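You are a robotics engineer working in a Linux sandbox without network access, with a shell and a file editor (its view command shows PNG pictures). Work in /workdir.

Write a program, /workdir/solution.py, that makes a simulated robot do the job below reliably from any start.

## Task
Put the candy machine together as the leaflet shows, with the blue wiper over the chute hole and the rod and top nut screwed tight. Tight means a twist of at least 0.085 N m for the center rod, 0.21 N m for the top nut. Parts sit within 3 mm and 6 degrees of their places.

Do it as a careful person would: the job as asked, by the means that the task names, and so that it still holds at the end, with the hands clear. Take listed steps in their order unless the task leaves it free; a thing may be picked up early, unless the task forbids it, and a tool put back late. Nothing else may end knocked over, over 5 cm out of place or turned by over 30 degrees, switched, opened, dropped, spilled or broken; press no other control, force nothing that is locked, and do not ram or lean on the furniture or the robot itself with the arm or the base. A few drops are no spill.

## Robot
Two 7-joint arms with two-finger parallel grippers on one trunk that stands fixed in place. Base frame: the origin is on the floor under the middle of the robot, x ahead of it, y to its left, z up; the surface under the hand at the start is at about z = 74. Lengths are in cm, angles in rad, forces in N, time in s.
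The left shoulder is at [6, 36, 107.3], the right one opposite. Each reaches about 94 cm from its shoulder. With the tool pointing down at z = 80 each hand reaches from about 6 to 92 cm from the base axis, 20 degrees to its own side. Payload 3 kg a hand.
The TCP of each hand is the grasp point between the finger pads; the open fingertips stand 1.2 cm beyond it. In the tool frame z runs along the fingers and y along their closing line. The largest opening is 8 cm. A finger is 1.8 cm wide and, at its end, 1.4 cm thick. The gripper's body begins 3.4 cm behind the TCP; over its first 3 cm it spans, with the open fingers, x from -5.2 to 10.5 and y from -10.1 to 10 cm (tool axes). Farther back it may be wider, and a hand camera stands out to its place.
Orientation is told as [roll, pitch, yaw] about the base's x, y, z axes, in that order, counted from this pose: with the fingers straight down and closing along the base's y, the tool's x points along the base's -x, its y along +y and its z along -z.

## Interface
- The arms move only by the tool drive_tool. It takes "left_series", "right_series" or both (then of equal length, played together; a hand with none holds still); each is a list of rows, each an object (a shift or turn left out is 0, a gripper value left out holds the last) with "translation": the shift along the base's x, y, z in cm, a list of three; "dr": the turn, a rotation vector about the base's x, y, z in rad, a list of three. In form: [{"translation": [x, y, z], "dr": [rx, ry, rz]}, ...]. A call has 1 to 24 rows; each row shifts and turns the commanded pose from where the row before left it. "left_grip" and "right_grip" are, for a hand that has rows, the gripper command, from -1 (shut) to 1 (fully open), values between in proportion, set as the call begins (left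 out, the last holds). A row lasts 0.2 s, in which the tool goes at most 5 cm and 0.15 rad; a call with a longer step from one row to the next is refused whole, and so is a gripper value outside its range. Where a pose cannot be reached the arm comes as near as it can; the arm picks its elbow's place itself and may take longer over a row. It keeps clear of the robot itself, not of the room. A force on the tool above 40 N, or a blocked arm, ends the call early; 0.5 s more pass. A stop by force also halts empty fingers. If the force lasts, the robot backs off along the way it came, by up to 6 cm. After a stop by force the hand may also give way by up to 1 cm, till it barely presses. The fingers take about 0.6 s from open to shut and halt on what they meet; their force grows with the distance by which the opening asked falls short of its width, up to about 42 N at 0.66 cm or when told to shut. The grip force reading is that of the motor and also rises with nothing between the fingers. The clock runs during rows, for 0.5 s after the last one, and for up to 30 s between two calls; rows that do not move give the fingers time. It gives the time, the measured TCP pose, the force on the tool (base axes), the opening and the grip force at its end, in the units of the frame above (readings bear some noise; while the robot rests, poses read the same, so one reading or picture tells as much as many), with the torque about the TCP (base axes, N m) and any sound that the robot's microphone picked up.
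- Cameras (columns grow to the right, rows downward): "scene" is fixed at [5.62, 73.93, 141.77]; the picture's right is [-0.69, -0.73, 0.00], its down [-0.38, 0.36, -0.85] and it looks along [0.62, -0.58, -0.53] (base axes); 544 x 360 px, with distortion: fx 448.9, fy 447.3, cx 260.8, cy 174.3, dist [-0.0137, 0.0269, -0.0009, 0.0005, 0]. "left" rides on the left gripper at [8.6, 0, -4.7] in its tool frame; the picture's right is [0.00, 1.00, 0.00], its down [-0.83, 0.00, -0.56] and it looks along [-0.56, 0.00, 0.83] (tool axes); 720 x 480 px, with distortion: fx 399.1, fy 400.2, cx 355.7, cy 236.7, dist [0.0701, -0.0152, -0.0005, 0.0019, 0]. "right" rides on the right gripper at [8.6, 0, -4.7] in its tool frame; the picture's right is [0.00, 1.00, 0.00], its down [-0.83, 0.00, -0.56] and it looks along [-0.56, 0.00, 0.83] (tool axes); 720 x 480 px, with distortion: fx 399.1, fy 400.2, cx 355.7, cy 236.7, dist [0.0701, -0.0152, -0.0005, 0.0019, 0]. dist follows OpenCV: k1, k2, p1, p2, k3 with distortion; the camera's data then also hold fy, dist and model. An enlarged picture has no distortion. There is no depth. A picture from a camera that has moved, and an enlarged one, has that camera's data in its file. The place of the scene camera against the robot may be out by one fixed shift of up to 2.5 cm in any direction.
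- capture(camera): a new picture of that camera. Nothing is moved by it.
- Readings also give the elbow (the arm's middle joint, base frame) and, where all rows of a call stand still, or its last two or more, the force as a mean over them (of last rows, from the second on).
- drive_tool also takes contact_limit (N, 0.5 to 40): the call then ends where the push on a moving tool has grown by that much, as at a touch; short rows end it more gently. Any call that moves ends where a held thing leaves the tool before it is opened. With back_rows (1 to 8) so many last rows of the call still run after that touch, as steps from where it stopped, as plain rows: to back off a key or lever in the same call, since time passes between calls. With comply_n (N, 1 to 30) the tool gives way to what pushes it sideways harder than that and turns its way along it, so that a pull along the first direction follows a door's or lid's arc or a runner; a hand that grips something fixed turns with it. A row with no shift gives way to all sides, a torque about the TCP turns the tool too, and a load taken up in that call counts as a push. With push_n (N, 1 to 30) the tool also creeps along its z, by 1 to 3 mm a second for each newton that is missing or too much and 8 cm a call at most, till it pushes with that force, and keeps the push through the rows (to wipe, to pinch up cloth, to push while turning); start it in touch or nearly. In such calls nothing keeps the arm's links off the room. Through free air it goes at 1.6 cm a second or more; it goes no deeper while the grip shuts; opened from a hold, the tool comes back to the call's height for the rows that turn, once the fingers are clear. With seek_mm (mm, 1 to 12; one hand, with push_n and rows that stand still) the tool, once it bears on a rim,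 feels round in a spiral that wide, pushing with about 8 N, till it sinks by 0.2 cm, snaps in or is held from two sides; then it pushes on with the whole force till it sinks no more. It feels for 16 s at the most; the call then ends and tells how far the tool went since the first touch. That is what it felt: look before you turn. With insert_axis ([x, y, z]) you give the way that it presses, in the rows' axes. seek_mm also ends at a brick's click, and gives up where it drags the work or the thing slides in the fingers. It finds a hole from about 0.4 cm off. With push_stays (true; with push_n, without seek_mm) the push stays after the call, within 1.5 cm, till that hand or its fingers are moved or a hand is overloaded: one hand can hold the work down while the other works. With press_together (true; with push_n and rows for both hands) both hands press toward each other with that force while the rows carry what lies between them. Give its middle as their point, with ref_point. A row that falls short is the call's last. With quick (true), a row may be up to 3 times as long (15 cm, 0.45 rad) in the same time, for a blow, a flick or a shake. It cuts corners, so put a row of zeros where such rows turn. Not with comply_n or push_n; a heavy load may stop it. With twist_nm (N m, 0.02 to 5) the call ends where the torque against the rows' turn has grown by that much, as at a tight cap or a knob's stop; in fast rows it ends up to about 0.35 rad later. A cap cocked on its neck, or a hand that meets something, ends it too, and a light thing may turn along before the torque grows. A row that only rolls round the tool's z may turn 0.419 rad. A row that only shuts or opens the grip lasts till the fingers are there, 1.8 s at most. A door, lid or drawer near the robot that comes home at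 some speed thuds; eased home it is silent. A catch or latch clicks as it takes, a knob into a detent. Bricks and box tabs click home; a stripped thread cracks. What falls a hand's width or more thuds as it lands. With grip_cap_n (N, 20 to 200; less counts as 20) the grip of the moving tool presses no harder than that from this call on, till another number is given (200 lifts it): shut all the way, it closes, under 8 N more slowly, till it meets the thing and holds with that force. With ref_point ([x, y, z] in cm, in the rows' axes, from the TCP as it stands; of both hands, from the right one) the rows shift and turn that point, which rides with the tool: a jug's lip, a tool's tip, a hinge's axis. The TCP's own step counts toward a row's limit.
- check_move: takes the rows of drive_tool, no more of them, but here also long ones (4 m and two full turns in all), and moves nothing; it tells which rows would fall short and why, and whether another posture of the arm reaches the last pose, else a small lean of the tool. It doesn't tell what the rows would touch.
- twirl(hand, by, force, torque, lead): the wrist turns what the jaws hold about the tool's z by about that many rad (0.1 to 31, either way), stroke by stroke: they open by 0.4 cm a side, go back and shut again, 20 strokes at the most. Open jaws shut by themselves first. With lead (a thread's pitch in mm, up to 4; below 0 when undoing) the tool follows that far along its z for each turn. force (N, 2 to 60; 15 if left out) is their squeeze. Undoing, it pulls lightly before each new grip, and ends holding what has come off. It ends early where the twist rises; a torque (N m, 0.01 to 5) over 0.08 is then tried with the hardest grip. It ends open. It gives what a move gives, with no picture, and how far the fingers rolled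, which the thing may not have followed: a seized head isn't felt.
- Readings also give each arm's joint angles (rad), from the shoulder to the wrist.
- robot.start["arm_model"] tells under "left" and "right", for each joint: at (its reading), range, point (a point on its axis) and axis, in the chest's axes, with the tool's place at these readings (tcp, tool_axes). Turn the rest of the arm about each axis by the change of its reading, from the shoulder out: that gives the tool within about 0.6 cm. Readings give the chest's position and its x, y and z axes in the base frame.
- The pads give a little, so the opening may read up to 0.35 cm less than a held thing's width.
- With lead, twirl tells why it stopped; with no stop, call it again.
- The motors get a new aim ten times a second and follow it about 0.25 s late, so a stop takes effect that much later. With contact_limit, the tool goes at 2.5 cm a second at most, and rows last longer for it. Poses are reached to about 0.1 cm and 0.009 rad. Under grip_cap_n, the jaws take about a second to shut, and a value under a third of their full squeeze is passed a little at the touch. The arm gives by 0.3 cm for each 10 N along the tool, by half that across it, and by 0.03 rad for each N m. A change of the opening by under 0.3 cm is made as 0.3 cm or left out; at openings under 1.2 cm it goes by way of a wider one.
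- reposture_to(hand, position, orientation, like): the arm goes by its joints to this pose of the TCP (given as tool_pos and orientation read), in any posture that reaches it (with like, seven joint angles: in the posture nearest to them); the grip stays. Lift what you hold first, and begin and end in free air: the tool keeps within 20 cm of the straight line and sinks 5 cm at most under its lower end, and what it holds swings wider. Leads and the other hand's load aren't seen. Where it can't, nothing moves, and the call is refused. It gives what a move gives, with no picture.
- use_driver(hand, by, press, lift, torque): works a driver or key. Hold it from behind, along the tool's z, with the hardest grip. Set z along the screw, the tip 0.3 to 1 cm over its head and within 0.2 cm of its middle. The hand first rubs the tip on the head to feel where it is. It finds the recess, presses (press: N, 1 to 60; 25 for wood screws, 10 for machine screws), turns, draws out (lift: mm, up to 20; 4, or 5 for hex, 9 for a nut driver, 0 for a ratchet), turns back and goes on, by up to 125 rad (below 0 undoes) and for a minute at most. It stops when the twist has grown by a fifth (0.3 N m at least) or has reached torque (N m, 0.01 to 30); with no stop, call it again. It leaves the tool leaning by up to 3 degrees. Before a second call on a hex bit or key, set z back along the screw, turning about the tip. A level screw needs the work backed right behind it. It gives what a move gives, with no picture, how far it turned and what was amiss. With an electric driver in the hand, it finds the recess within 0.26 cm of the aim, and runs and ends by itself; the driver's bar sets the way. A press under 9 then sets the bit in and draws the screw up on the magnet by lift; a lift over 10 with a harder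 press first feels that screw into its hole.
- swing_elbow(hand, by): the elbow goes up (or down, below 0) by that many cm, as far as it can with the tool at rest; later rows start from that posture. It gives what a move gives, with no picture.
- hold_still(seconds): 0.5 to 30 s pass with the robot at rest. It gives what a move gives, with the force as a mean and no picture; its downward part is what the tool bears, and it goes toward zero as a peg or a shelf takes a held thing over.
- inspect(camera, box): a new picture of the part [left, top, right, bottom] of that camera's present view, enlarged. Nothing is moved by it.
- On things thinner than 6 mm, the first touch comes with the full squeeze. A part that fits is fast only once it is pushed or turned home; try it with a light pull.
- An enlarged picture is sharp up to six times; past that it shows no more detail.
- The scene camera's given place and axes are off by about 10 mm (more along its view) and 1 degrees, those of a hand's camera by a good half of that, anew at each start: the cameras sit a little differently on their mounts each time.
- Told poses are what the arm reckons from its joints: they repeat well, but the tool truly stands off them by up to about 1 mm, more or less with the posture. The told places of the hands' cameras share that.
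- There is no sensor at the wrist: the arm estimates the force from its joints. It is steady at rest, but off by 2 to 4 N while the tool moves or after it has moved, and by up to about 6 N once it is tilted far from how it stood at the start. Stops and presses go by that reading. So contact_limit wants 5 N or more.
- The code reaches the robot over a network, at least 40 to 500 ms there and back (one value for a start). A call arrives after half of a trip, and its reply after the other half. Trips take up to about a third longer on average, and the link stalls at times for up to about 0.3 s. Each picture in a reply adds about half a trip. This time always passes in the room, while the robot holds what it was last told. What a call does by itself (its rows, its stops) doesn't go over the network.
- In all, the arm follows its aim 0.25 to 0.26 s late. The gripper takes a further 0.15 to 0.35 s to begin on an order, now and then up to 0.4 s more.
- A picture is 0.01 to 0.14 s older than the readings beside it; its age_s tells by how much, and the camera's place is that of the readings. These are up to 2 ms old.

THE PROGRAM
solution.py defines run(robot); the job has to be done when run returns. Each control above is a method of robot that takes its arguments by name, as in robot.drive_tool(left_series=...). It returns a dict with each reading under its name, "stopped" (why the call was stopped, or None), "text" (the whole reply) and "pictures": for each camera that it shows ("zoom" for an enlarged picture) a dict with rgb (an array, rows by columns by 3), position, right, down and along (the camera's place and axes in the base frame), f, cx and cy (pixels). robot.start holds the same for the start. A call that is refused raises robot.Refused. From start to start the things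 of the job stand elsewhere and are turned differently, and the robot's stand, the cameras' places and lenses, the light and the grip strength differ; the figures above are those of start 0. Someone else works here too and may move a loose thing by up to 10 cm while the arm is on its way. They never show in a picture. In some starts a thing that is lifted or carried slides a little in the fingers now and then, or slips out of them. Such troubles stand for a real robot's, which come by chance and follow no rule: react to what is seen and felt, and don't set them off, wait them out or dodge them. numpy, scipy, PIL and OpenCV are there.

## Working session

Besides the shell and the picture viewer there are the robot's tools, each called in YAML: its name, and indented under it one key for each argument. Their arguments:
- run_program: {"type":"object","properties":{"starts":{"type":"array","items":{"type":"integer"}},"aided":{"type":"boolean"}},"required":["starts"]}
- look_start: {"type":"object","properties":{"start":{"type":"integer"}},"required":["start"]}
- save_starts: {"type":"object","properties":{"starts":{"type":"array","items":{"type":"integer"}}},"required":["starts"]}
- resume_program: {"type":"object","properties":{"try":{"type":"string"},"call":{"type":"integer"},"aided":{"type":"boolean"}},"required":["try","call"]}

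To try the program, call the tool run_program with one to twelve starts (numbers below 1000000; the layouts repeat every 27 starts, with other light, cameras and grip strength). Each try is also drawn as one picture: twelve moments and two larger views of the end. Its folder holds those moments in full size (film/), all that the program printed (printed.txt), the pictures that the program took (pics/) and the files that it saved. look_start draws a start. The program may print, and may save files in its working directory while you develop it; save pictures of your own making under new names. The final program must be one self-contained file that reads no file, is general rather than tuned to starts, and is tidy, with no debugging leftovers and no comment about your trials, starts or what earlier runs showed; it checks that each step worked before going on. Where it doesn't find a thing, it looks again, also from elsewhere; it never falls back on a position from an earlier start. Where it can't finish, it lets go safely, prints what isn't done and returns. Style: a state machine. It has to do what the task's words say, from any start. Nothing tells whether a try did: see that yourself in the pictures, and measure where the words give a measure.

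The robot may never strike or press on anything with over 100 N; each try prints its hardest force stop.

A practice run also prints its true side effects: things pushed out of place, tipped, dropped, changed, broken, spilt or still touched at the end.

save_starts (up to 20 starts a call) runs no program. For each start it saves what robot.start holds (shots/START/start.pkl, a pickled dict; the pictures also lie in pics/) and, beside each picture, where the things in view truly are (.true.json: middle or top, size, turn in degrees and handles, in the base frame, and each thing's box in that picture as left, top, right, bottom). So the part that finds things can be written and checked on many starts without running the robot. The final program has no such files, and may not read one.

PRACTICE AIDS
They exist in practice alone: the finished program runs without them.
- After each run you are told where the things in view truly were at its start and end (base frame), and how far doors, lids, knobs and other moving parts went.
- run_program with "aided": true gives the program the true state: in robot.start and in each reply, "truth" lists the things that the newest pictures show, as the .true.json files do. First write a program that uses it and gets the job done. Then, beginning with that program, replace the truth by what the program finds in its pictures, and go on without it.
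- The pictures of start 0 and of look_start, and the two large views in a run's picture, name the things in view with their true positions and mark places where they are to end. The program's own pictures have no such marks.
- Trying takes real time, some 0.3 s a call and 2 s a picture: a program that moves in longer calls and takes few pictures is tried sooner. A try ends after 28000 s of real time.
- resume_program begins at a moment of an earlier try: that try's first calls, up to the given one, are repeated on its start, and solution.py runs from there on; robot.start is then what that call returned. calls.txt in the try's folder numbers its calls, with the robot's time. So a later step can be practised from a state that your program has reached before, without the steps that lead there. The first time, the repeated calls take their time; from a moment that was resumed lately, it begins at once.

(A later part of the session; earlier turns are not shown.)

```bash
cd /workdir; cat src/f_plan.py src/g_find.py src/h_crew.py
```

```text
# ---------------------------------------------------------------- planning

YAWS = rad(np.arange(0, 360, 15))
PITCHES = rad([-50, -40, -35, -30, -20, -10, 0, 10, 20, 30, 40, 50, 57])
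STANDOFF = 6.0
CARRY_Z = 13.5
STROKE_STEP = 0.14

Option = namedtuple('Option', 'cost hand tool detail', defaults=[None])


def ranked(options):
    return sorted((option for option in options if np.isfinite(option.cost)), key=lambda option: option.cost)


def penalty(value, least, enough):
    """Nothing from enough on, 1 at least, and endless below that."""
    return np.where(value < least, np.inf, (np.maximum(enough - value, 0) / (enough - least)) ** 2)


def backed_off(tools, distance=STANDOFF):
    return tools @ lift(-distance)


def arm_cost(hand, poses, leeway=0.0):
    """Grows near the arm's limits, and as the wrist straightens, which makes the elbow wander."""
    return penalty(hand.ease(poses), 0.8 - leeway, 3.5) + (np.maximum(0.6 - hand.posture(poses)[1], 0) / 0.2) ** 2


def lane_cost(hand, room, tools, heights=(), without=None, floor=BOARD_Z, leeway=0.0):
    """The cost of tool poses that are come to along the fingers, and are also raised by the heights."""
    lane = np.array([*(backed_off(tools, share * STANDOFF) for share in (0, 0.5, 1)),
                     *(shifted(tools, height * UP) for height in heights)])
    cost = arm_cost(hand, lane, leeway).max(0)
    fair = np.isfinite(cost)
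    cost[fair] += 2 * penalty(room.clearance(lane[:, fair], HAND_BODY, without, floor).min(0), 0.4 - leeway, 1.8)
    return cost


def opening_for(grip):
    return min(grip.width + 1.8, WIDEST)


def pick_cost(hand, room, part, tools):
    cost = lane_cost(hand, room, tools, (1.5,), part) + 0.1 * abs(hand.posture(tools)[2])
    fair = np.isfinite(cost)
    tools = tools[fair]
    ground = np.clip(apply(part.pose, part.points())[:, 2].min() - room.table, 0, BOARD_Z)
    fingers = room.clearance(tools, finger_points(opening_for(part.grip_now())), part, ground - 0.2)
    own = np.min([solid.distance(carried(tools, HAND_BODY)).min(-1) for solid in part.solids()], 0)
    cost[fair] += penalty(fingers, 0.25, 0.5) + penalty(own, 0.25, 0.6)
    return cost


def place_cost(hand, room, part, holds, leeway=0.0):
    """The cost of tool poses, given in the part's frame, with the part in its seat."""
    tools = room.machine @ part.seat @ holds
    rise = part.stops[0] - part.seat[2, 3] if part.on_post() else 1.0
    slant = np.arccos(-(tools @ NOMINAL_MOUNT)[..., 2, 2])
    return lane_cost(hand, room, tools, (rise / 2, rise), part, 0.0, leeway) + (np.maximum(slant - rad(40), 0) / rad(30)) ** 2


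def seatings(part):
    """The turns about its axis at which a part may be seated, as indices into YAWS."""
    return np.arange(0, len(YAWS), len(YAWS) // (part.turns or len(YAWS)))


def misfit(part, yaws):
    """Endless where the fingers would close on the corners of the gear's hub."""
    return np.where((part.name == 'gear') & (abs(wrap(yaws, np.pi / 3)) > 0.01), np.inf, 0.0)


def plan_grasps(hands, room, part):
    """Grasps that suit both where the part lies and its seat, best first."""
    grasps = []
    for hand, higher in itertools.product(hands, (0.0, 0.3, 0.6)):
        if higher and (part.grip.z > 3 or any(grasp.cost < 3 * higher for grasp in grasps)):
            continue
        holds = np.array([[tool_pose(UP * (part.grip.z + higher), yaw, pitch) for pitch in PITCHES] for yaw in YAWS])
        seated = place_cost(hand, room, part, holds)
        cost = np.min([np.roll(seated, -k, 0) for k in seatings(part)], 0)
        cost += (PITCHES / rad(30)) ** 2 + 3 * higher + misfit(part, YAWS)[:, None]
        fair = np.isfinite(cost)
        tools = part.pose @ holds[fair]
        grasps += [Option(c, hand, tool) for c, tool in zip(cost[fair] + pick_cost(hand, room, part, tools), tools)]
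    return ranked(grasps)


def plan_any_grasps(hands, room, part):
    """Grasps that only have to get a part out from where it lies, best first."""
    grip = part.grip_now()
    side = lift(grip.z) @ pose(rotation=turn([np.pi * (grip is part.under), 0, 0]))
    yaws, pitches, rolls = np.array(list(itertools.product(
        rad(np.arange(0, 360, 7.5)), rad(np.arange(-30, 41, 10)), rad([0, -8, 8, -15, 15])))).T
    tools = part.pose @ side @ np.array([tool_pose((0, 0, 0), yaw, pitch) @ pose(rotation=turn([roll, 0, 0]))
                                        for yaw, pitch, roll in zip(yaws, pitches, rolls)])
    awkward = (pitches / rad(30)) ** 2 + (rolls / rad(12)) ** 2 + misfit(part, yaws)
    return ranked(Option(cost, hand, tool) for hand in hands
                  for cost, tool in zip(awkward + pick_cost(hand, room, part, tools), tools))


def plan_meetings(giver, taker, room):
    """Tool poses at which the giver offers its load, best first; the detail is the taker's tool pose."""
    part = giver.load
    towards = bearing(taker.shoulder - giver.shoulder)
    closing = inverse(giver.hold)[:3, 1]
    places = np.array([pose(apply(room.frame, [ahead, side, height]), turn_onto(UP, heading(towards + slew))) @ spin(roll)
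                       for ahead, side, height in itertools.product((13, 6), range(-24, 25, 12), (20, 30))
                       for slew in rad([0, -25, 25]) for roll in YAWS[::3]])
    offers = places @ inverse(giver.hold)
    costs = lane_cost(giver, room, offers, floor=4.0) + 0.2 * abs(giver.posture(offers)[2]) + 0.1 * (places[:, 2, 3] - room.table)
    meetings = []
    for half_turn in (0, np.pi):
        takes = places @ tool_pose(UP * part.grip.z, bearing(closing) + half_turn)
        total = costs + lane_cost(taker, room, takes, floor=4.0) + 0.2 * abs(taker.posture(takes)[2])
        meetings += [Option(cost, giver, offer, take) for cost, offer, take in zip(total, offers, takes)]
    return ranked(meetings)


def plan_rests(hand, room, spots):
    """Tool poses that stand the load upright on free spots, best first. Each spot comes with a cost."""
    part = hand.load
    rests = []
    for cost, spot in spots:
        places = np.array([pose(spot + BOARD_Z * UP) @ spin(yaw) for yaw in YAWS])
        room_round = room.before(part).clearance(places[:1], part.points() + AMPLE * UP, floor=-AMPLE)
        if min(room_round[0], room.clearance(places[:1], part.points(), floor=-AMPLE)[0]) < AMPLE:
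            continue
        tools = hand.tool_for(places)
        costs = cost + lane_cost(hand, room.before(part), tools, (3,)) + lane_cost(hand, room, tools, (3,))
        rests.append(Option(costs.min(), hand, tools[costs.argmin()]))
    return ranked(rests)


def plan_strokes(hands, room, part):
    """Grasps from which a part on the post can be turned clockwise, best first; the detail is by how many steps."""
    strokes = []
    yaws = -np.arange(0, 4 * np.pi, STROKE_STEP)
    axis = pose(apply(part.pose, part.grip.z * UP))
    for hand, pitch in itertools.product(hands, rad([0, -8, -16, -24])):
        tools = axis @ np.array([tool_pose((0, 0, 0), yaw, pitch) for yaw in yaws])
        costs = lane_cost(hand, room, tools, without=part)
        for steps in (24, 18, 13, 9):
            worst = np.lib.stride_tricks.sliding_window_view(costs, steps + 1).max(1)
            strokes.append(Option(worst.min() + (pitch / rad(12)) ** 2 + 48 / steps, hand, tools[worst.argmin()], steps))
    return ranked(strokes)


def plan_route(hand, room, target):
    """Legs of a way to the target that keeps clear of everything, or None."""
    start, points = hand.pose, hand.points()
    ends = np.array([start, target])
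    lowest = carried(ends, points)[..., 2].min(1)
    far = norm((target - start)[:2, 3]) > 15
    needed = np.maximum(room.table + CARRY_Z - lowest, 0) * far
    end_clearance, end_ease = room.clearance(ends, points), hand.ease(ends)
    for rise, pull in sorted(itertools.product((None, 0, 4, 8, 12, 17, 23), (0, 5, 11, 20)),
                             key=lambda way: (-3 if way[0] is None else way[0]) + 1.5 * way[1]):
        heights = ends[:, 2, 3] + needed
        if rise is not None:
            heights[:] = heights.max() + rise
        inward = unit((hand.shoulder - ends[:, :3, 3]) * [1, 1, 0])
        corners = [start, *shifted(ends, pull * inward + (heights - ends[:, 2, 3])[:, None] * UP), target]
        path = np.array([T for a, b in itertools.pairwise(corners) for T in hand.way(a, b, 1.5, 0.15)])
        gone = norm(path[:, None, :3, 3] - ends[:, :3, 3], axis=-1)
        if (hand.ease(path) < min(0.8, end_ease.min() - 0.1)).any():
            continue
        wanted = np.minimum((end_clearance - 0.25 + 0.15 * gone).min(1), 2.0)
        if (room.clearance(path, points) >= wanted).all():
            return corners[1:]
    return None


def plan_views(hands, room, point, distance, slant, unlike=(), part=None):
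    """Tool poses whose camera looks at a point, best first; for a part, with nothing in the way.

    slant is the wanted angle of the sight from straight down; unlike holds camera
    places that the new one should differ from.
    """
    slants = rad(np.arange(0, 71, 10))
    found = []
    for hand in hands:
        tools = np.array([[tool_pose((0, 0, 0), yaw, CAMERA_SLANT - s) for s in slants] for yaw in YAWS])
        cameras = tools @ hand.mount
        back = -cameras[..., :3, 2]
        tools = shifted(tools, point + distance * back - cameras[..., :3, 3])
        cost = 2 * arm_cost(hand, tools) + ((slants - slant) / rad(20)) ** 2
        cost += 0.25 * abs(hand.posture(tools)[2] - hand.posture(hand.pose)[2])
        cost += 0.01 * norm(tools[..., :3, 3] - hand.pose[:3, 3], axis=-1)
        for eye in unlike:
            cost += 3 * penalty(norm(back - unit(eye - point), axis=-1), 0.2, 0.7)
        fair = np.isfinite(cost)
        tools, back, cost = tools[fair], back[fair], cost[fair]
        cost += penalty(room.clearance(tools, hand.points(), floor=CARRY_Z - 2), 1.8, 3.0)
        if part is not None:
            sight = point + back[:, None] * np.linspace(3, distance, 14)[:, None]
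            cost += 3 * penalty(np.min([solid.distance(sight).min(1) for solid in room.solids(part)], 0), 0, 2.5)
        found += [Option(c, hand, tool) for c, tool in zip(cost, tools)]
    return ranked(found)


# ---------------------------------------------------------------- finding things by their colour

CELL = 0.25


class Chart:
    """A level grid in some frame, onto which views are laid as if all lay at one height."""

    def __init__(self, frame, x0, x1, y0, y1):
        self.frame = frame
        x, y = np.meshgrid(np.arange(x0, x1, CELL), np.arange(y0, y1, CELL), indexing='ij')
        self.cells = np.stack([x, y, 0 * x], -1)

    def laid(self, view, layer, height):
        """A layer of the view's size as it lies on the grid."""
        pixels = view.project(apply(self.frame @ lift(height), self.cells)).astype(np.float32)
        return cv2.remap(layer.astype(np.float32), pixels, None, cv2.INTER_LINEAR)


def ring_mean(values, inner, outer):
    reach = int(outer / CELL) + 1
    distance = CELL * np.hypot(*np.mgrid[-reach:reach + 1, -reach:reach + 1])
    kernel = ((distance >= inner) & (distance <= outer)).astype(np.float32)
    return cv2.filter2D(values, -1, kernel / kernel.sum(), borderType=cv2.BORDER_CONSTANT)


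def machine_guesses(view, table):
    """Poses of the machine that the red in a view suggests."""
    chart = Chart(lift(table), 15, 105, -85, 85)
    red = np.clip((view.tones[..., 0] - 0.3) / 0.3, 0, 1) * view.free()
    layers = [chart.laid(view, red, z) for z in (0.6, 4.5, 9)]
    score = sum(ring_mean(layer, 0, 5.6) for layer in layers) / 3
    if score.max() < 0.5:
        return []
    centre = chart.cells.reshape(-1, 3)[score.argmax()] + table * UP
    tongue = ring_mean(layers[0], 0, 3.0)
    yaws = bearing(view.eye - centre) + rad(np.arange(-110, 111, 2))
    cells = np.round(((centre + SEAT_X * np.array([heading(yaw) for yaw in yaws])) - chart.cells[0, 0]) / CELL)
    red = tongue[tuple(np.clip(cells[:, :2].astype(int), 0, np.array(tongue.shape) - 1).T)]
    return [pose(centre) @ spin(yaws[np.convolve(red, np.hanning(15), 'same').argmax()])]


def unlike_wood(view):
    return ((view.tones / [0.08, 0.13, 0.5]) ** 2).sum(-1)


def tinted(view, colour):
    """For each pixel, how much more it is like a colour than like wood."""
    colour = np.array(colour)
    off = (((view.tones - colour) / (0.25 * abs(colour) + [0.1, 0.1, 0.4])) ** 2).sum(-1)
    return 1 / (1 + np.exp(np.minimum(off - np.minimum(unlike_wood(view), 7), 30)))


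def table_bounds(room, views):
    """How far the table is seen to reach from the machine: back, front, left and right."""
    chart = Chart(room.frame, -45, 45, -90, 90)
    frees = [view.free(solid.corners for solid in room.solids()) for view in views]
    seen = sum(chart.laid(view, free, 0) for view, free in zip(views, frees))
    blueness = sum(chart.laid(view, free * view.tones[..., 1], 0) for view, free in zip(views, frees))
    blueness = np.where(seen > 0.5, blueness / np.maximum(seen, 0.5), np.nan)
    x, y = chart.cells[:, 0, 0], chart.cells[0, :, 1]
    bounds = []
    for places, lines in ((x, blueness[:, abs(y) < 50]), (y, blueness[abs(x) < 18].T)):
        profile = np.array([np.nanpercentile(line, 20) if np.isfinite(line).sum() > 20 else 9 for line in lines])
        for outward in (-1, 1):
            before = np.maximum(np.roll(profile, 4 * outward), np.median(profile[abs(places) < 20]))
            edges = (profile > before + 0.09) & (outward * places > 16)
            bounds.append(outward * float(abs(places[edges]).min(initial=places[-1])))
    return tuple(bounds)


def patches(room, views, part, radius, height, count=4):
    """Scores and places, best first, of patches of the part's colour and size on the table."""
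    chart = Chart(room.frame, *room.bounds)
    hulls = [solid.corners for solid in room.solids(part)]
    low, high = np.reshape(room.bounds, (2, 2)).T
    total, weight = 0.0, 0.25
    for view in views:
        ground = apply(inverse(room.frame), view.at_height(np.mgrid[:view.size[0], :view.size[1]].T, room.table))
        free = view.free(hulls) * ((ground[..., :2] > low + 0.5) & (ground[..., :2] < high - 0.5)).all(-1)
        tint = tinted(view, part.patch.colour)
        layers = (tint * free, np.maximum(tint, 0.7 * (unlike_wood(view) > 7)) * free, free)
        tint, alien, free = (chart.laid(view, layer, height) for layer in layers)
        seen = ring_mean(free, 0, radius)
        score = ring_mean(tint, 0, radius) / np.maximum(seen, 0.3)
        for inner, outer, share in ((radius + 0.5, radius + 1.7, 0.7), (radius + 1.7, radius + 5, 0.2)):
            score -= share * ring_mean(alien, inner, outer) / np.maximum(ring_mean(free, inner, outer), 0.3)
        total, weight = total + seen * score, weight + seen
    score, found = total / weight, []
    while len(found) < count and score.max() > 0.1:
        best = chart.cells.reshape(-1, 3)[score.argmax()]
        found.append((float(score.max()), apply(room.frame, best + height * UP)))
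        score[norm(chart.cells - best, axis=-1) < radius + 2] = 0
    return found


def plain_spots(room, views, radius):
    """Places on the table, each with a cost that grows where its colour is uneven, as on a board's edge."""
    chart = Chart(room.frame, *room.bounds)
    frees = [view.free() for view in views]
    seen = sum(chart.laid(view, free, BOARD_Z / 2) for view, free in zip(views, frees))
    tones = sum(chart.laid(view, free[..., None] * view.tones / [0.03, 0.03, 0.08], BOARD_Z / 2)
                for view, free in zip(views, frees)) / np.maximum(seen, 0.5)[..., None]
    uneven = (ring_mean(tones ** 2, 0, radius) - ring_mean(tones, 0, radius) ** 2).sum(-1)
    cost = np.where(ring_mean(seen.clip(max=1), 0, radius + 4) > 0.97, uneven, np.inf)
    cost[chart.cells[..., 0] < -3] = np.inf
    cells, cost = chart.cells[::12, ::12].reshape(-1, 3), cost[::12, ::12].ravel()
    return [(cost[i], apply(room.frame, cells[i])) for i in cost.argsort()[:80] if np.isfinite(cost[i])]


def resting(room, part, point, rotation):
    """The pose of a part that lies so turned with its patch over a point."""
    T = pose(rotation=rotation)
    shift = point - apply(T, part.patch.centre)
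    shift[2] = room.table + BOARD_Z / 2 - apply(T, part.points())[:, 2].min()
    return pose(shift) @ T


def recognise(room, part, point, views):
    """The best fit of a part round a patch: lying flat or leaning, upright or upside down."""
    yaws = np.arange(12) * np.pi / 6 if part.turns == 1 else [0.0]
    spread = (1.0, 1.0, 0.6, 0.16, 0.16, np.pi / len(yaws) / part.turns if part.turns else 0.001)
    leans = [0.32 * heading(a) for a in np.arange(7) * 2 * np.pi / 7]
    fits = []
    for flip, tilts in itertools.product((0, np.pi), ([0 * UP], leans)):
        guesses = [resting(room, part, point, turn(tilt) @ turn(UP * yaw) @ turn([flip, 0, 0]))
                   for tilt in tilts for yaw in yaws]
        fit = search_among(part.shape, guesses, views, spread)
        fits.append(refine(part.shape, fit.pose, views, (0.15, 0.08)))
        if fits[-1].support > 0.82 and part.name != 'nut':
            break
    return best_fit(fits)


# ---------------------------------------------------------------- moving and looking about

TABLE_GUESS = 74.0


class Crew:
    """Both hands in the room: takes them from place to place and lets them look."""

    def __init__(self, robot):
        self.robot = robot
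        self.hands = [Hand(robot, 'left'), Hand(robot, 'right')]
        self.room = Room()
        self.overview = []

    def other(self, hand):
        return self.hands[hand is self.hands[0]]

    def free_hands(self):
        return [hand for hand in self.hands if not hand.load]

    def home(self, hand, yaw=rad(25)):
        side = np.sign(hand.shoulder[1])
        return tool_pose(hand.shoulder + [35, -2 * side, 5], -side * yaw, 0.2)

    def park(self, hand):
        if norm((hand.pose - self.home(hand))[:3, 3]) > 1 and not self.go(hand, self.home(hand)):
            raise Trouble(f'no way leads the {hand.side} hand home')

    def go(self, hand, target):
        """Takes a hand to a pose by a free way; tells whether there was one."""
        corners = [target] if self.room.machine is None else plan_route(hand, self.room, target)
        if corners is None or not hand.can_follow(corners):
            return False
        stopped = hand.follow(corners)
        if stopped:
            raise Trouble(f'the {hand.side} hand was stopped on its way: {stopped}')
        if hand.elbow_swing() > rad(20) and hand.posture(target)[1] > 0.5:
            hand.own_move('swing_elbow', by=20)
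            hand.move(target)
        return True

    def go_to_best(self, options):
        """Goes to the first of the planned tool poses that can be reached, with the other hand out of the way."""
        for option in options[:12]:
            self.park(self.other(option.hand))
            if self.go(option.hand, option.tool):
                return option
        raise Trouble('no way leads to the next place')

    def face(self, point, distance, slant, unlike=(), part=None, hands=None):
        """Brings a camera to look at a point and gives its hand."""
        return self.go_to_best(plan_views(hands or self.free_hands(), self.room, point, distance, slant, unlike, part)).hand

    def put_machine(self, T):
        self.room.put_machine(levelled(T))
        if not self.overview:
            self.room.put_table(T)

    def find_machine(self):
        for yaw, hand in itertools.product(rad([25, -15, 60, -50]), self.free_hands()):
            if self.go(hand, self.home(hand, yaw)):
                if any(self.measure_machine(guess) for guess in machine_guesses(hand.look(), TABLE_GUESS)):
                    return
        raise Trouble('the base is nowhere to be seen')

    def measure_machine(self, guess):
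        """Looks closely at what may be the base; tells whether it was."""
        self.put_machine(guess)
        hand = self.face(apply(guess, [2, 0, 6]), 42, rad(30))
        guess = (machine_guesses(hand.look(), TABLE_GUESS) or [guess])[0]
        views = [hand.look(apply(guess, [2, 0, 6]), 24)]
        fit = search(MACHINE, guess, views, (2, 2, 2, 0.02, 0.02, 0.2), 8000, grain=1.5)
        if fit.support < 0.4:
            return False
        self.put_machine(fit.pose)
        middle = apply(fit.pose, [2, 0, 7])
        distance = 34 if self.room.part('rod').placed else 24
        views.append(self.face(middle, distance, rad(30), [views[0].eye]).look(middle, 20))
        fit = refine(MACHINE, self.room.machine, views, (0.5, 0.3, 0.15, 0.08), (2, 2, 2, 0.002, 0.002, 0.2))
        self.put_machine(fit.pose)
        return fit.support > 0.45

    def wide_view(self, point, unlike=()):
        return self.face(point, 38, rad(20), unlike).look(screens=self.room.screens()[:1])

    def sweep(self, sides=(38, 15, -15, -38), ahead=3.0):
        """Wide views of the table at these places beside the machine."""
        return [self.wide_view(apply(self.room.frame, [ahead, side, 0])) for side in sides]

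    def survey(self):
        """Finds the leaflet, the table's bounds and, as far as they show, the parts."""
        room = self.room
        views = self.sweep()
        fit = search(leaflet_shape(), room.frame @ pose([-10.5, 0, 0]), views, (2, 15, 0.1, 0.002, 0.002, 0.1), 8000,
                     grain=2.5, axes=room.frame[:3, :3])
        if fit.support > 0.45:
            room.put_leaflet(levelled(shifted(fit.pose, (room.table - fit.pose[2, 3]) * UP)), LEAFLET_HALF + 0.3)
        room.bounds = table_bounds(room, views)
        self.overview = views
        for name in ('globe', 'lid', 'dish', 'wheel', 'wiper', 'gear', 'rod', 'nut'):
            self.find_part(room.part(name), views)

    def close_views(self, part, point, count):
        """Enlarged views of a place from several sides."""
        views = []
        for _ in range(count):
            hand = self.face(point, 22 + part.size(), rad(30), [view.eye for view in views], part)
            views.append(hand.look(point, part.size() + 3.5, self.room.screens(part)))
        return views

    def find_part(self, part, wide_views):
        """Looks closely at the likely patches; tells whether one of them was the part."""
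        part.pose = None
        for _, point in patches(self.room, wide_views, part, part.patch.radius, part.patch.centre[2] + 0.7):
            middle = apply(resting(self.room, part, point, np.eye(3)), part.shape.middle)
            fit = recognise(self.room, part, point, self.close_views(part, middle, 2))
            if fit.support > 0.55:
                part.pose = fit.pose
                return True
        return False

    def find_again(self, part, last_seen):
        """Looks for a part round where it was, then all over the table, then from other places."""
        if last_seen is not None:
            point = last_seen * [1, 1, 0] + self.room.table * UP
            views = [self.wide_view(point)]
            views.append(self.wide_view(point, [views[0].eye]))
            if self.find_part(part, views):
                return
        if not (self.find_part(part, self.sweep()) or self.find_part(part, self.sweep((-45, -25, 0, 25, 45), -6))):
            raise Trouble(f'the {part.name} is nowhere to be seen')
```

```bash
cd /workdir; cat src/i_work.py src/j_job.py
```

```text
# ---------------------------------------------------------------- handling the parts

TOUCH = 7.0
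HARDEST = 200
SLIDE = np.array([0.4, 0.04, 0.4, 0.02, 0.15, 0.05])


class Worker(Crew):
    """Picks parts up, fits them and screws them down."""

    def reach_round(self, part, grasps):
        """Brings open fingers round a part by the best grasp that can be reached, and gives that grasp."""
        if not grasps:
            raise Trouble(f'no grasp suits the {part.name}')
        for hand in self.hands:
            if any(grasp.hand is hand for grasp in grasps[:12]):
                hand.set_width(opening_for(part.grip_now()))
        grasp = self.go_to_best([grasp._replace(tool=backed_off(grasp.tool)) for grasp in grasps])
        hand, tool = grasp.hand, backed_off(grasp.tool, -STANDOFF)
        view = hand.look(part.middle(), part.size() + 2, self.room.screens(part))
        fit = refine(part.shape, part.pose, [view], spread=(0.1, 0.1, 0.05, 0.02, 0.02, 0.05))
        if fit.support < 0.5:
            raise Trouble(f'the {part.name} is no longer where it was')
        tool[:3, 3] = apply(fit.pose @ inverse(part.pose), tool[:3, 3])
        part.pose = fit.pose
        if hand.glide(tool, np.zeros(3), contact_limit=TOUCH) and norm((hand.measured - tool)[:3, 3]) > 0.5:
            raise Trouble(f'the hand touched something on its way to the {part.name}')
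        return grasp

    def clasp(self, hand, part, grip):
        hand.set_width(0, grip_cap_n=grip.force)
        if abs(hand.width - grip.width + 0.1) > 0.4:
            raise Trouble(f'the fingers missed the {part.name}')

    def pick(self, part, grasps):
        hand = self.reach_round(part, grasps).hand
        self.clasp(hand, part, part.grip_now())
        hand.take(part, part.pose)
        self.lift_clear(hand)
        self.sight_load(hand)
        return hand

    def lift_clear(self, hand):
        """Lifts the load off the table, or off the post if it is round that."""
        part = hand.load
        x, y, z = apply(inverse(self.room.machine), hand.held_pose()[:3, 3])
        if np.hypot(x, y) < 5:
            hand.shift(max(part.stops[0] - z, 0) * UP, 0.5, contact_limit=15)
        else:
            hand.shift((2.5 if part.name == 'rod' else 1.5) * UP, 0.3, contact_limit=15)
            hand.move(shifted(backed_off(hand.pose, 3), UP), 1.0)

    def sight_load(self, hand):
        """Finds how the part sits in the fingers."""
        part, axes = hand.load, hand.measured[:3, :3]
        view = hand.look(apply(hand.held_pose(), part.shape.middle), part.size() + 1.5)
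        fit = search(part.shape, hand.held_pose(), [view], SLIDE, 1500, grain=0.5, axes=axes)
        if fit.support < 0.7:
            wider = search(part.shape, hand.held_pose(), [view], (1.2, 0.2, 1.2, 0.25, 0.5, 0.2), 12000, grain=0.7, axes=axes)
            fit = wider if wider.support > fit.support + 0.03 else fit
        if fit.support < 0.45:
            raise Trouble(f'the {part.name} is not in the fingers as it should be')
        hand.hold = inverse(hand.measured) @ fit.pose

    def sight_machine(self, hand, part):
        """Measures the machine anew round a part's close fit from where the hand is, so that the camera's errors cancel."""
        room = self.room
        screens = room.screens()[1:] + ([(hand.load.shape, hand.held_pose())] if hand.load else [])
        views = [hand.look(apply(room.machine, [2, 0, 7]), 20, screens),
                 hand.look(apply(room.machine, [part.seat[0, 3], 0, part.gate - 0.7]), 2 * part.shape.radius + 3, screens)]
        shapes = [MACHINE, FITTED_ROD if part.gate > POST_Z else MACHINE]
        fit = refine(shapes, room.machine, views, (0.3, 0.15, 0.08, 0.05), (0.3, 0.3, 0.1, 0.002, 0.002, 0.02))
        if fit.support < 0.4:
            raise Trouble('the base is no longer where it was')
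        room.put_machine(levelled(fit.pose, part.gate))

    def tool_over(self, hand, seat, height):
        """The tool's pose with its load at a height over a seat; beside the post it comes in along the fingers."""
        part = hand.load
        upright = height if part.on_post() else min(height, part.gate + 0.3)
        tool = hand.tool_for(self.room.machine @ lift(upright - seat[2, 3]) @ seat)
        return backed_off(tool, (height - upright) / max(-tool[2, 2], 0.5))

    def carry(self, hand):
        """Takes the load over its seat, and gives the seat as turned for that."""
        part = hand.load
        turnings = np.array([spin(yaw) for yaw in YAWS[seatings(part)]])
        costs = place_cost(hand, self.room, part, turnings @ inverse(hand.hold), leeway=0.35)
        return self.go_to_best(ranked(Option(cost, hand, self.tool_over(hand, seat, part.stops[0]), seat)
                                      for cost, seat in zip(costs, part.seat @ turnings))).detail

    def aim(self, hand, seat, height):
        """Holds the load at a height over its seat and measures both."""
        if hand.move(self.tool_over(hand, seat, height), 0.5, contact_limit=TOUCH):
            raise Trouble(f'the {hand.load.name} touched something over its seat')
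        self.sight_load(hand)
        self.sight_machine(hand, hand.load)

    def lower(self, hand, seat):
        """Lowers the load into its seat, or onto its thread; tells whether it got there."""
        part = hand.load
        end = seat[2, 3] + (part.thread.length if part.thread else 0)

        def gap():
            return hand.held_pose()[2, 3] - self.room.table - end

        stopped = hand.glide(self.tool_over(hand, seat, part.gate + 0.3), hand.hold[:3, 3], contact_limit=TOUCH)
        if stopped and gap() > part.gate - end + 0.4:
            return False
        stopped = stopped or hand.shift(-min(0.7, gap() - 0.1) * UP, 0.1, contact_limit=TOUCH)
        for _ in range(3):
            if not stopped and gap() > 0.4:
                stopped = hand.shift(-(gap() - 0.2) * UP, 0.3, contact_limit=TOUCH)
            if not stopped:
                hand.shift(-(gap() + 0.6) * UP, 0.05, contact_limit=TOUCH)
            before = gap()
            if before < 0.2:
                return True
            hand.feel_in()
            stopped = None
            if gap() > before - 0.15:
                break
        return gap() < 0.2

    def let_go(self, hand):
        hand.release()
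        hand.set_width(min(hand.width + 1.2, WIDEST))
        hand.back_off(STANDOFF)

    def pass_over(self, giver):
        """Hands a load that is held from below to the other hand, and gives that hand."""
        taker, part = self.other(giver), giver.load
        taker.set_width(opening_for(part.grip))
        meeting = self.go_to_best(plan_meetings(giver, taker, self.room))
        planned = meeting.tool @ giver.hold
        self.sight_load(giver)
        tool = giver.held_pose() @ inverse(planned) @ meeting.detail
        if not self.go(taker, backed_off(tool)) or taker.glide(tool, np.zeros(3), contact_limit=TOUCH):
            raise Trouble(f'the {taker.side} hand did not get round the {part.name}')
        self.clasp(taker, part, part.grip)
        place = giver.held_pose()
        self.let_go(giver)
        taker.take(part, place)
        self.sight_load(taker)
        return taker

    def set_down(self, hand):
        """Stands the load on a free spot of the table."""
        part = hand.load
        rests = plan_rests(hand, self.room, plain_spots(self.room, self.overview, part.shape.radius + 1.5))
        self.go_to_best([rest._replace(tool=shifted(rest.tool, 3 * UP)) for rest in rests])
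        hand.shift(-2.6 * UP, 0.4, contact_limit=TOUCH) or hand.shift(-2.2 * UP, 0.1, contact_limit=TOUCH)
        self.let_go(hand)

    def screw(self, part):
        """Turns a part down its thread stroke by stroke, till two strokes in a row meet its twist. Gives the hand."""
        stroke = self.reach_round(part, plan_strokes(self.hands, self.room, part))
        hand, start = stroke.hand, stroke.hand.pose
        angles = STROKE_STEP * np.arange(stroke.detail + 1)
        level = np.array([pose(start[:3, 3], turn(-angle * UP) @ start[:3, :3]) for angle in angles])
        travel = np.clip(part.pose[2, 3] - self.room.table - part.seat[2, 3], 0, part.thread.length)
        lead = THREAD_PITCH / (2 * np.pi)
        turned, firm = 0.0, 0
        while firm < 2 and turned * lead < travel + 0.4:
            sunk = np.minimum((turned + angles) * lead, travel)
            self.clasp(hand, part, part.grip._replace(force=HARDEST))
            stopped = hand.drive(shifted(level, -sunk[:, None] * UP)[1:], twist_nm=part.thread.twist)
            steps = norm(turn_of(level @ inverse(hand.pose)), axis=1).argmin()
            hand.set_width(part.grip.width + 1.0)
            hand.drive(shifted(level[steps::-1], -sunk[steps] * UP))
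            turned += max(angles[steps], 1.0)
            firm = firm + 1 if stopped and 'torque' in stopped else 0
        hand.back_off(STANDOFF)
        part.pose, part.tight = shifted(part.pose, -travel * UP), firm == 2
        return hand

    def seat_error(self, hand, part):
        """Looks how far a part is from its seat: aside, above, and in angle."""
        room = self.room
        self.sight_machine(hand, part)
        view = hand.look(part.middle(), part.size() + 2, room.screens(part))
        fit = refine(part.shape, part.pose, [view], spread=(0.2, 0.2, 0.3, 0.05, 0.05, 0.1))
        if fit.support < 0.45:
            raise Trouble(f'the {part.name} is not seen in its seat')
        part.pose = fit.pose
        off = inverse(room.machine @ part.seat) @ fit.pose
        twist = abs(wrap(bearing(off[:3, 0]), 2 * np.pi / part.turns)) if part.turns else 0.0
        return norm(off[:2, 3]), off[2, 3], max(lean_of(off), twist)

    def withdraw(self, hand):
        """Takes a hand away from whatever it was at, with its load if it still has one."""
        hand.pose = hand.measured
        if hand.load:
            hand.set_width(0)
            self.lift_clear(hand)
        elif self.room.machine is not None and self.room.clearance(hand.pose[None], hand.points())[0] < AMPLE:
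            hand.set_width(min(hand.width + 1.5, WIDEST))
            hand.back_off(STANDOFF, contact_limit=2 * TOUCH)


# ---------------------------------------------------------------- the job

TRIES = 6


class State(Enum):
    PREPARE = auto()
    SURVEY = auto()
    CHOOSE = auto()
    FIND = auto()
    BRING_OUT = auto()
    SET_DOWN = auto()
    PICK = auto()
    FIT = auto()
    SCREW = auto()
    CHECK = auto()
    RECOVER = auto()
    FINISH = auto()
    END = auto()


class Job:
    """The state machine. Each state is a method that does one step, checks it and gives the next state."""

    def __init__(self, robot):
        self.robot = robot
        self.worker = Worker(robot)
        self.room = self.worker.room
        self.part = self.hand = self.last_seen = None
        self.failures = Counter()

    def run(self, state=State.PREPARE):
        while state is not State.END:
            try:
                state = getattr(self, state.name.lower())()
            except (Trouble, self.robot.Refused) as trouble:
                print(f'{state.name.lower()}: {trouble}')
                self.failures[self.part] += 1
                state = State.RECOVER if self.failures[self.part] <= TRIES else State.FINISH

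    def prepare(self):
        worker = self.worker
        for hand in worker.hands:
            hand.move(shifted(hand.pose, max(worker.home(hand)[2, 3] - 2 - hand.pose[2, 3], 0) * UP))
            hand.move(worker.home(hand))
            if hand.calibrate() < 0.5:
                raise Trouble(f'the {hand.side} camera does not show its fingers')
            hand.set_width(WIDEST)
        return State.SURVEY

    def survey(self):
        self.worker.find_machine()
        self.worker.survey()
        return State.CHOOSE

    def shut_in(self, part):
        """Whether no grasp will suit a part when its turn comes."""
        return (part.pose is not None and self.failures[part] < 2
                and not plan_grasps(self.worker.hands, self.room.before(part), part))

    def choose(self):
        waiting = [part for part in self.room.parts if not part.done()]
        if not waiting:
            return State.FINISH
        part = self.part = waiting[0]
        if part.pose is None:
            return State.FIND
        if part.placed:
            return State.SCREW
        if part.name == 'globe':
            for later in filter(self.shut_in, waiting[1:]):
                self.part = later
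                return State.BRING_OUT
        return State.PICK

    def find(self):
        self.worker.find_again(self.part, self.last_seen)
        self.last_seen = None
        return State.CHOOSE

    def bring_out(self):
        """Gets a part out of a place or a pose from which it cannot go straight to its seat."""
        worker, part = self.worker, self.part
        from_below = part.grip_now() is part.under
        self.hand = worker.pick(part, plan_any_grasps(worker.hands, self.room, part))
        if from_below:
            self.hand = worker.pass_over(self.hand)
        return State.SET_DOWN

    def set_down(self):
        worker, part = self.worker, self.part
        worker.set_down(self.hand)
        middle = part.middle()
        fit = recognise(self.room, part, apply(part.pose, part.patch.centre), worker.close_views(part, middle, 2))
        if fit.support < 0.55:
            raise Trouble(f'the {part.name} is not where it was set down')
        part.pose = fit.pose
        return State.CHOOSE

    def pick(self):
        grasps = plan_grasps(self.worker.hands, self.room, self.part)
        if not grasps:
            return State.BRING_OUT
        self.hand = self.worker.pick(self.part, grasps)
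        return State.FIT

    def fit(self):
        worker, hand, part = self.worker, self.hand, self.part
        seat = worker.carry(hand)
        for height in part.stops:
            worker.aim(hand, seat, height)
        if not worker.lower(hand, seat):
            raise Trouble(f'the {part.name} does not go down into its seat')
        worker.let_go(hand)
        return State.CHECK

    def screw(self):
        self.hand = self.worker.screw(self.part)
        if not self.part.tight:
            raise Trouble(f'the {self.part.name} does not get tight')
        return State.CHECK

    def check(self):
        part = self.part
        aside, above, angle = self.worker.seat_error(self.hand, part)
        to_go = part.thread.length if part.thread and not part.tight else 0.0
        if aside > 0.28 or above > to_go + 0.25 or angle > rad(5):
            part.tight = False
            raise Trouble(f'the {part.name} is {aside:.2f} cm beside its seat, {above:.2f} cm above it and {np.degrees(angle):.0f} degrees off')
        part.placed = True
        if part.name == 'gear':
            wheel = self.room.part('wheel')
            wheel.seat = pose(wheel.seat[:3, 3]) @ spin(bearing((inverse(self.room.machine) @ part.pose)[:3, 0]))
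        return State.CHOOSE

    def recover(self):
        """Backs off, finds the base again and takes up the step anew."""
        worker, part = self.worker, self.part
        for hand in worker.hands:
            worker.withdraw(hand)
        if part is None:
            return State.SURVEY if all(hand.mount is not NOMINAL_MOUNT for hand in worker.hands) else State.PREPARE
        self.hand = next((hand for hand in worker.hands if hand.load), None)
        if self.hand:
            worker.find_machine()
            return State.FIT if self.failures[part] % 2 and not self.hand.load.under else State.SET_DOWN
        if part.placed:
            return State.CHOOSE
        if part.pose is not None:
            self.last_seen, part.pose = part.middle(), None
        return State.FIND

    def finish(self):
        """Puts down what is still held, takes the hands away and tells what is not done."""
        worker = self.worker
        for step in (worker.withdraw, lambda hand: hand.load and worker.set_down(hand), worker.park):
            for hand in worker.hands:
                try:
                    step(hand)
                except (Trouble, self.robot.Refused) as trouble:
                    print(f'finish: {trouble}')
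        for part in self.room.parts:
            if not part.done():
                print(f'not done: the {part.name} is not {"screwed tight" if part.placed else "in its place"}')
        return State.END


def run(robot):
    Job(robot).run()
```

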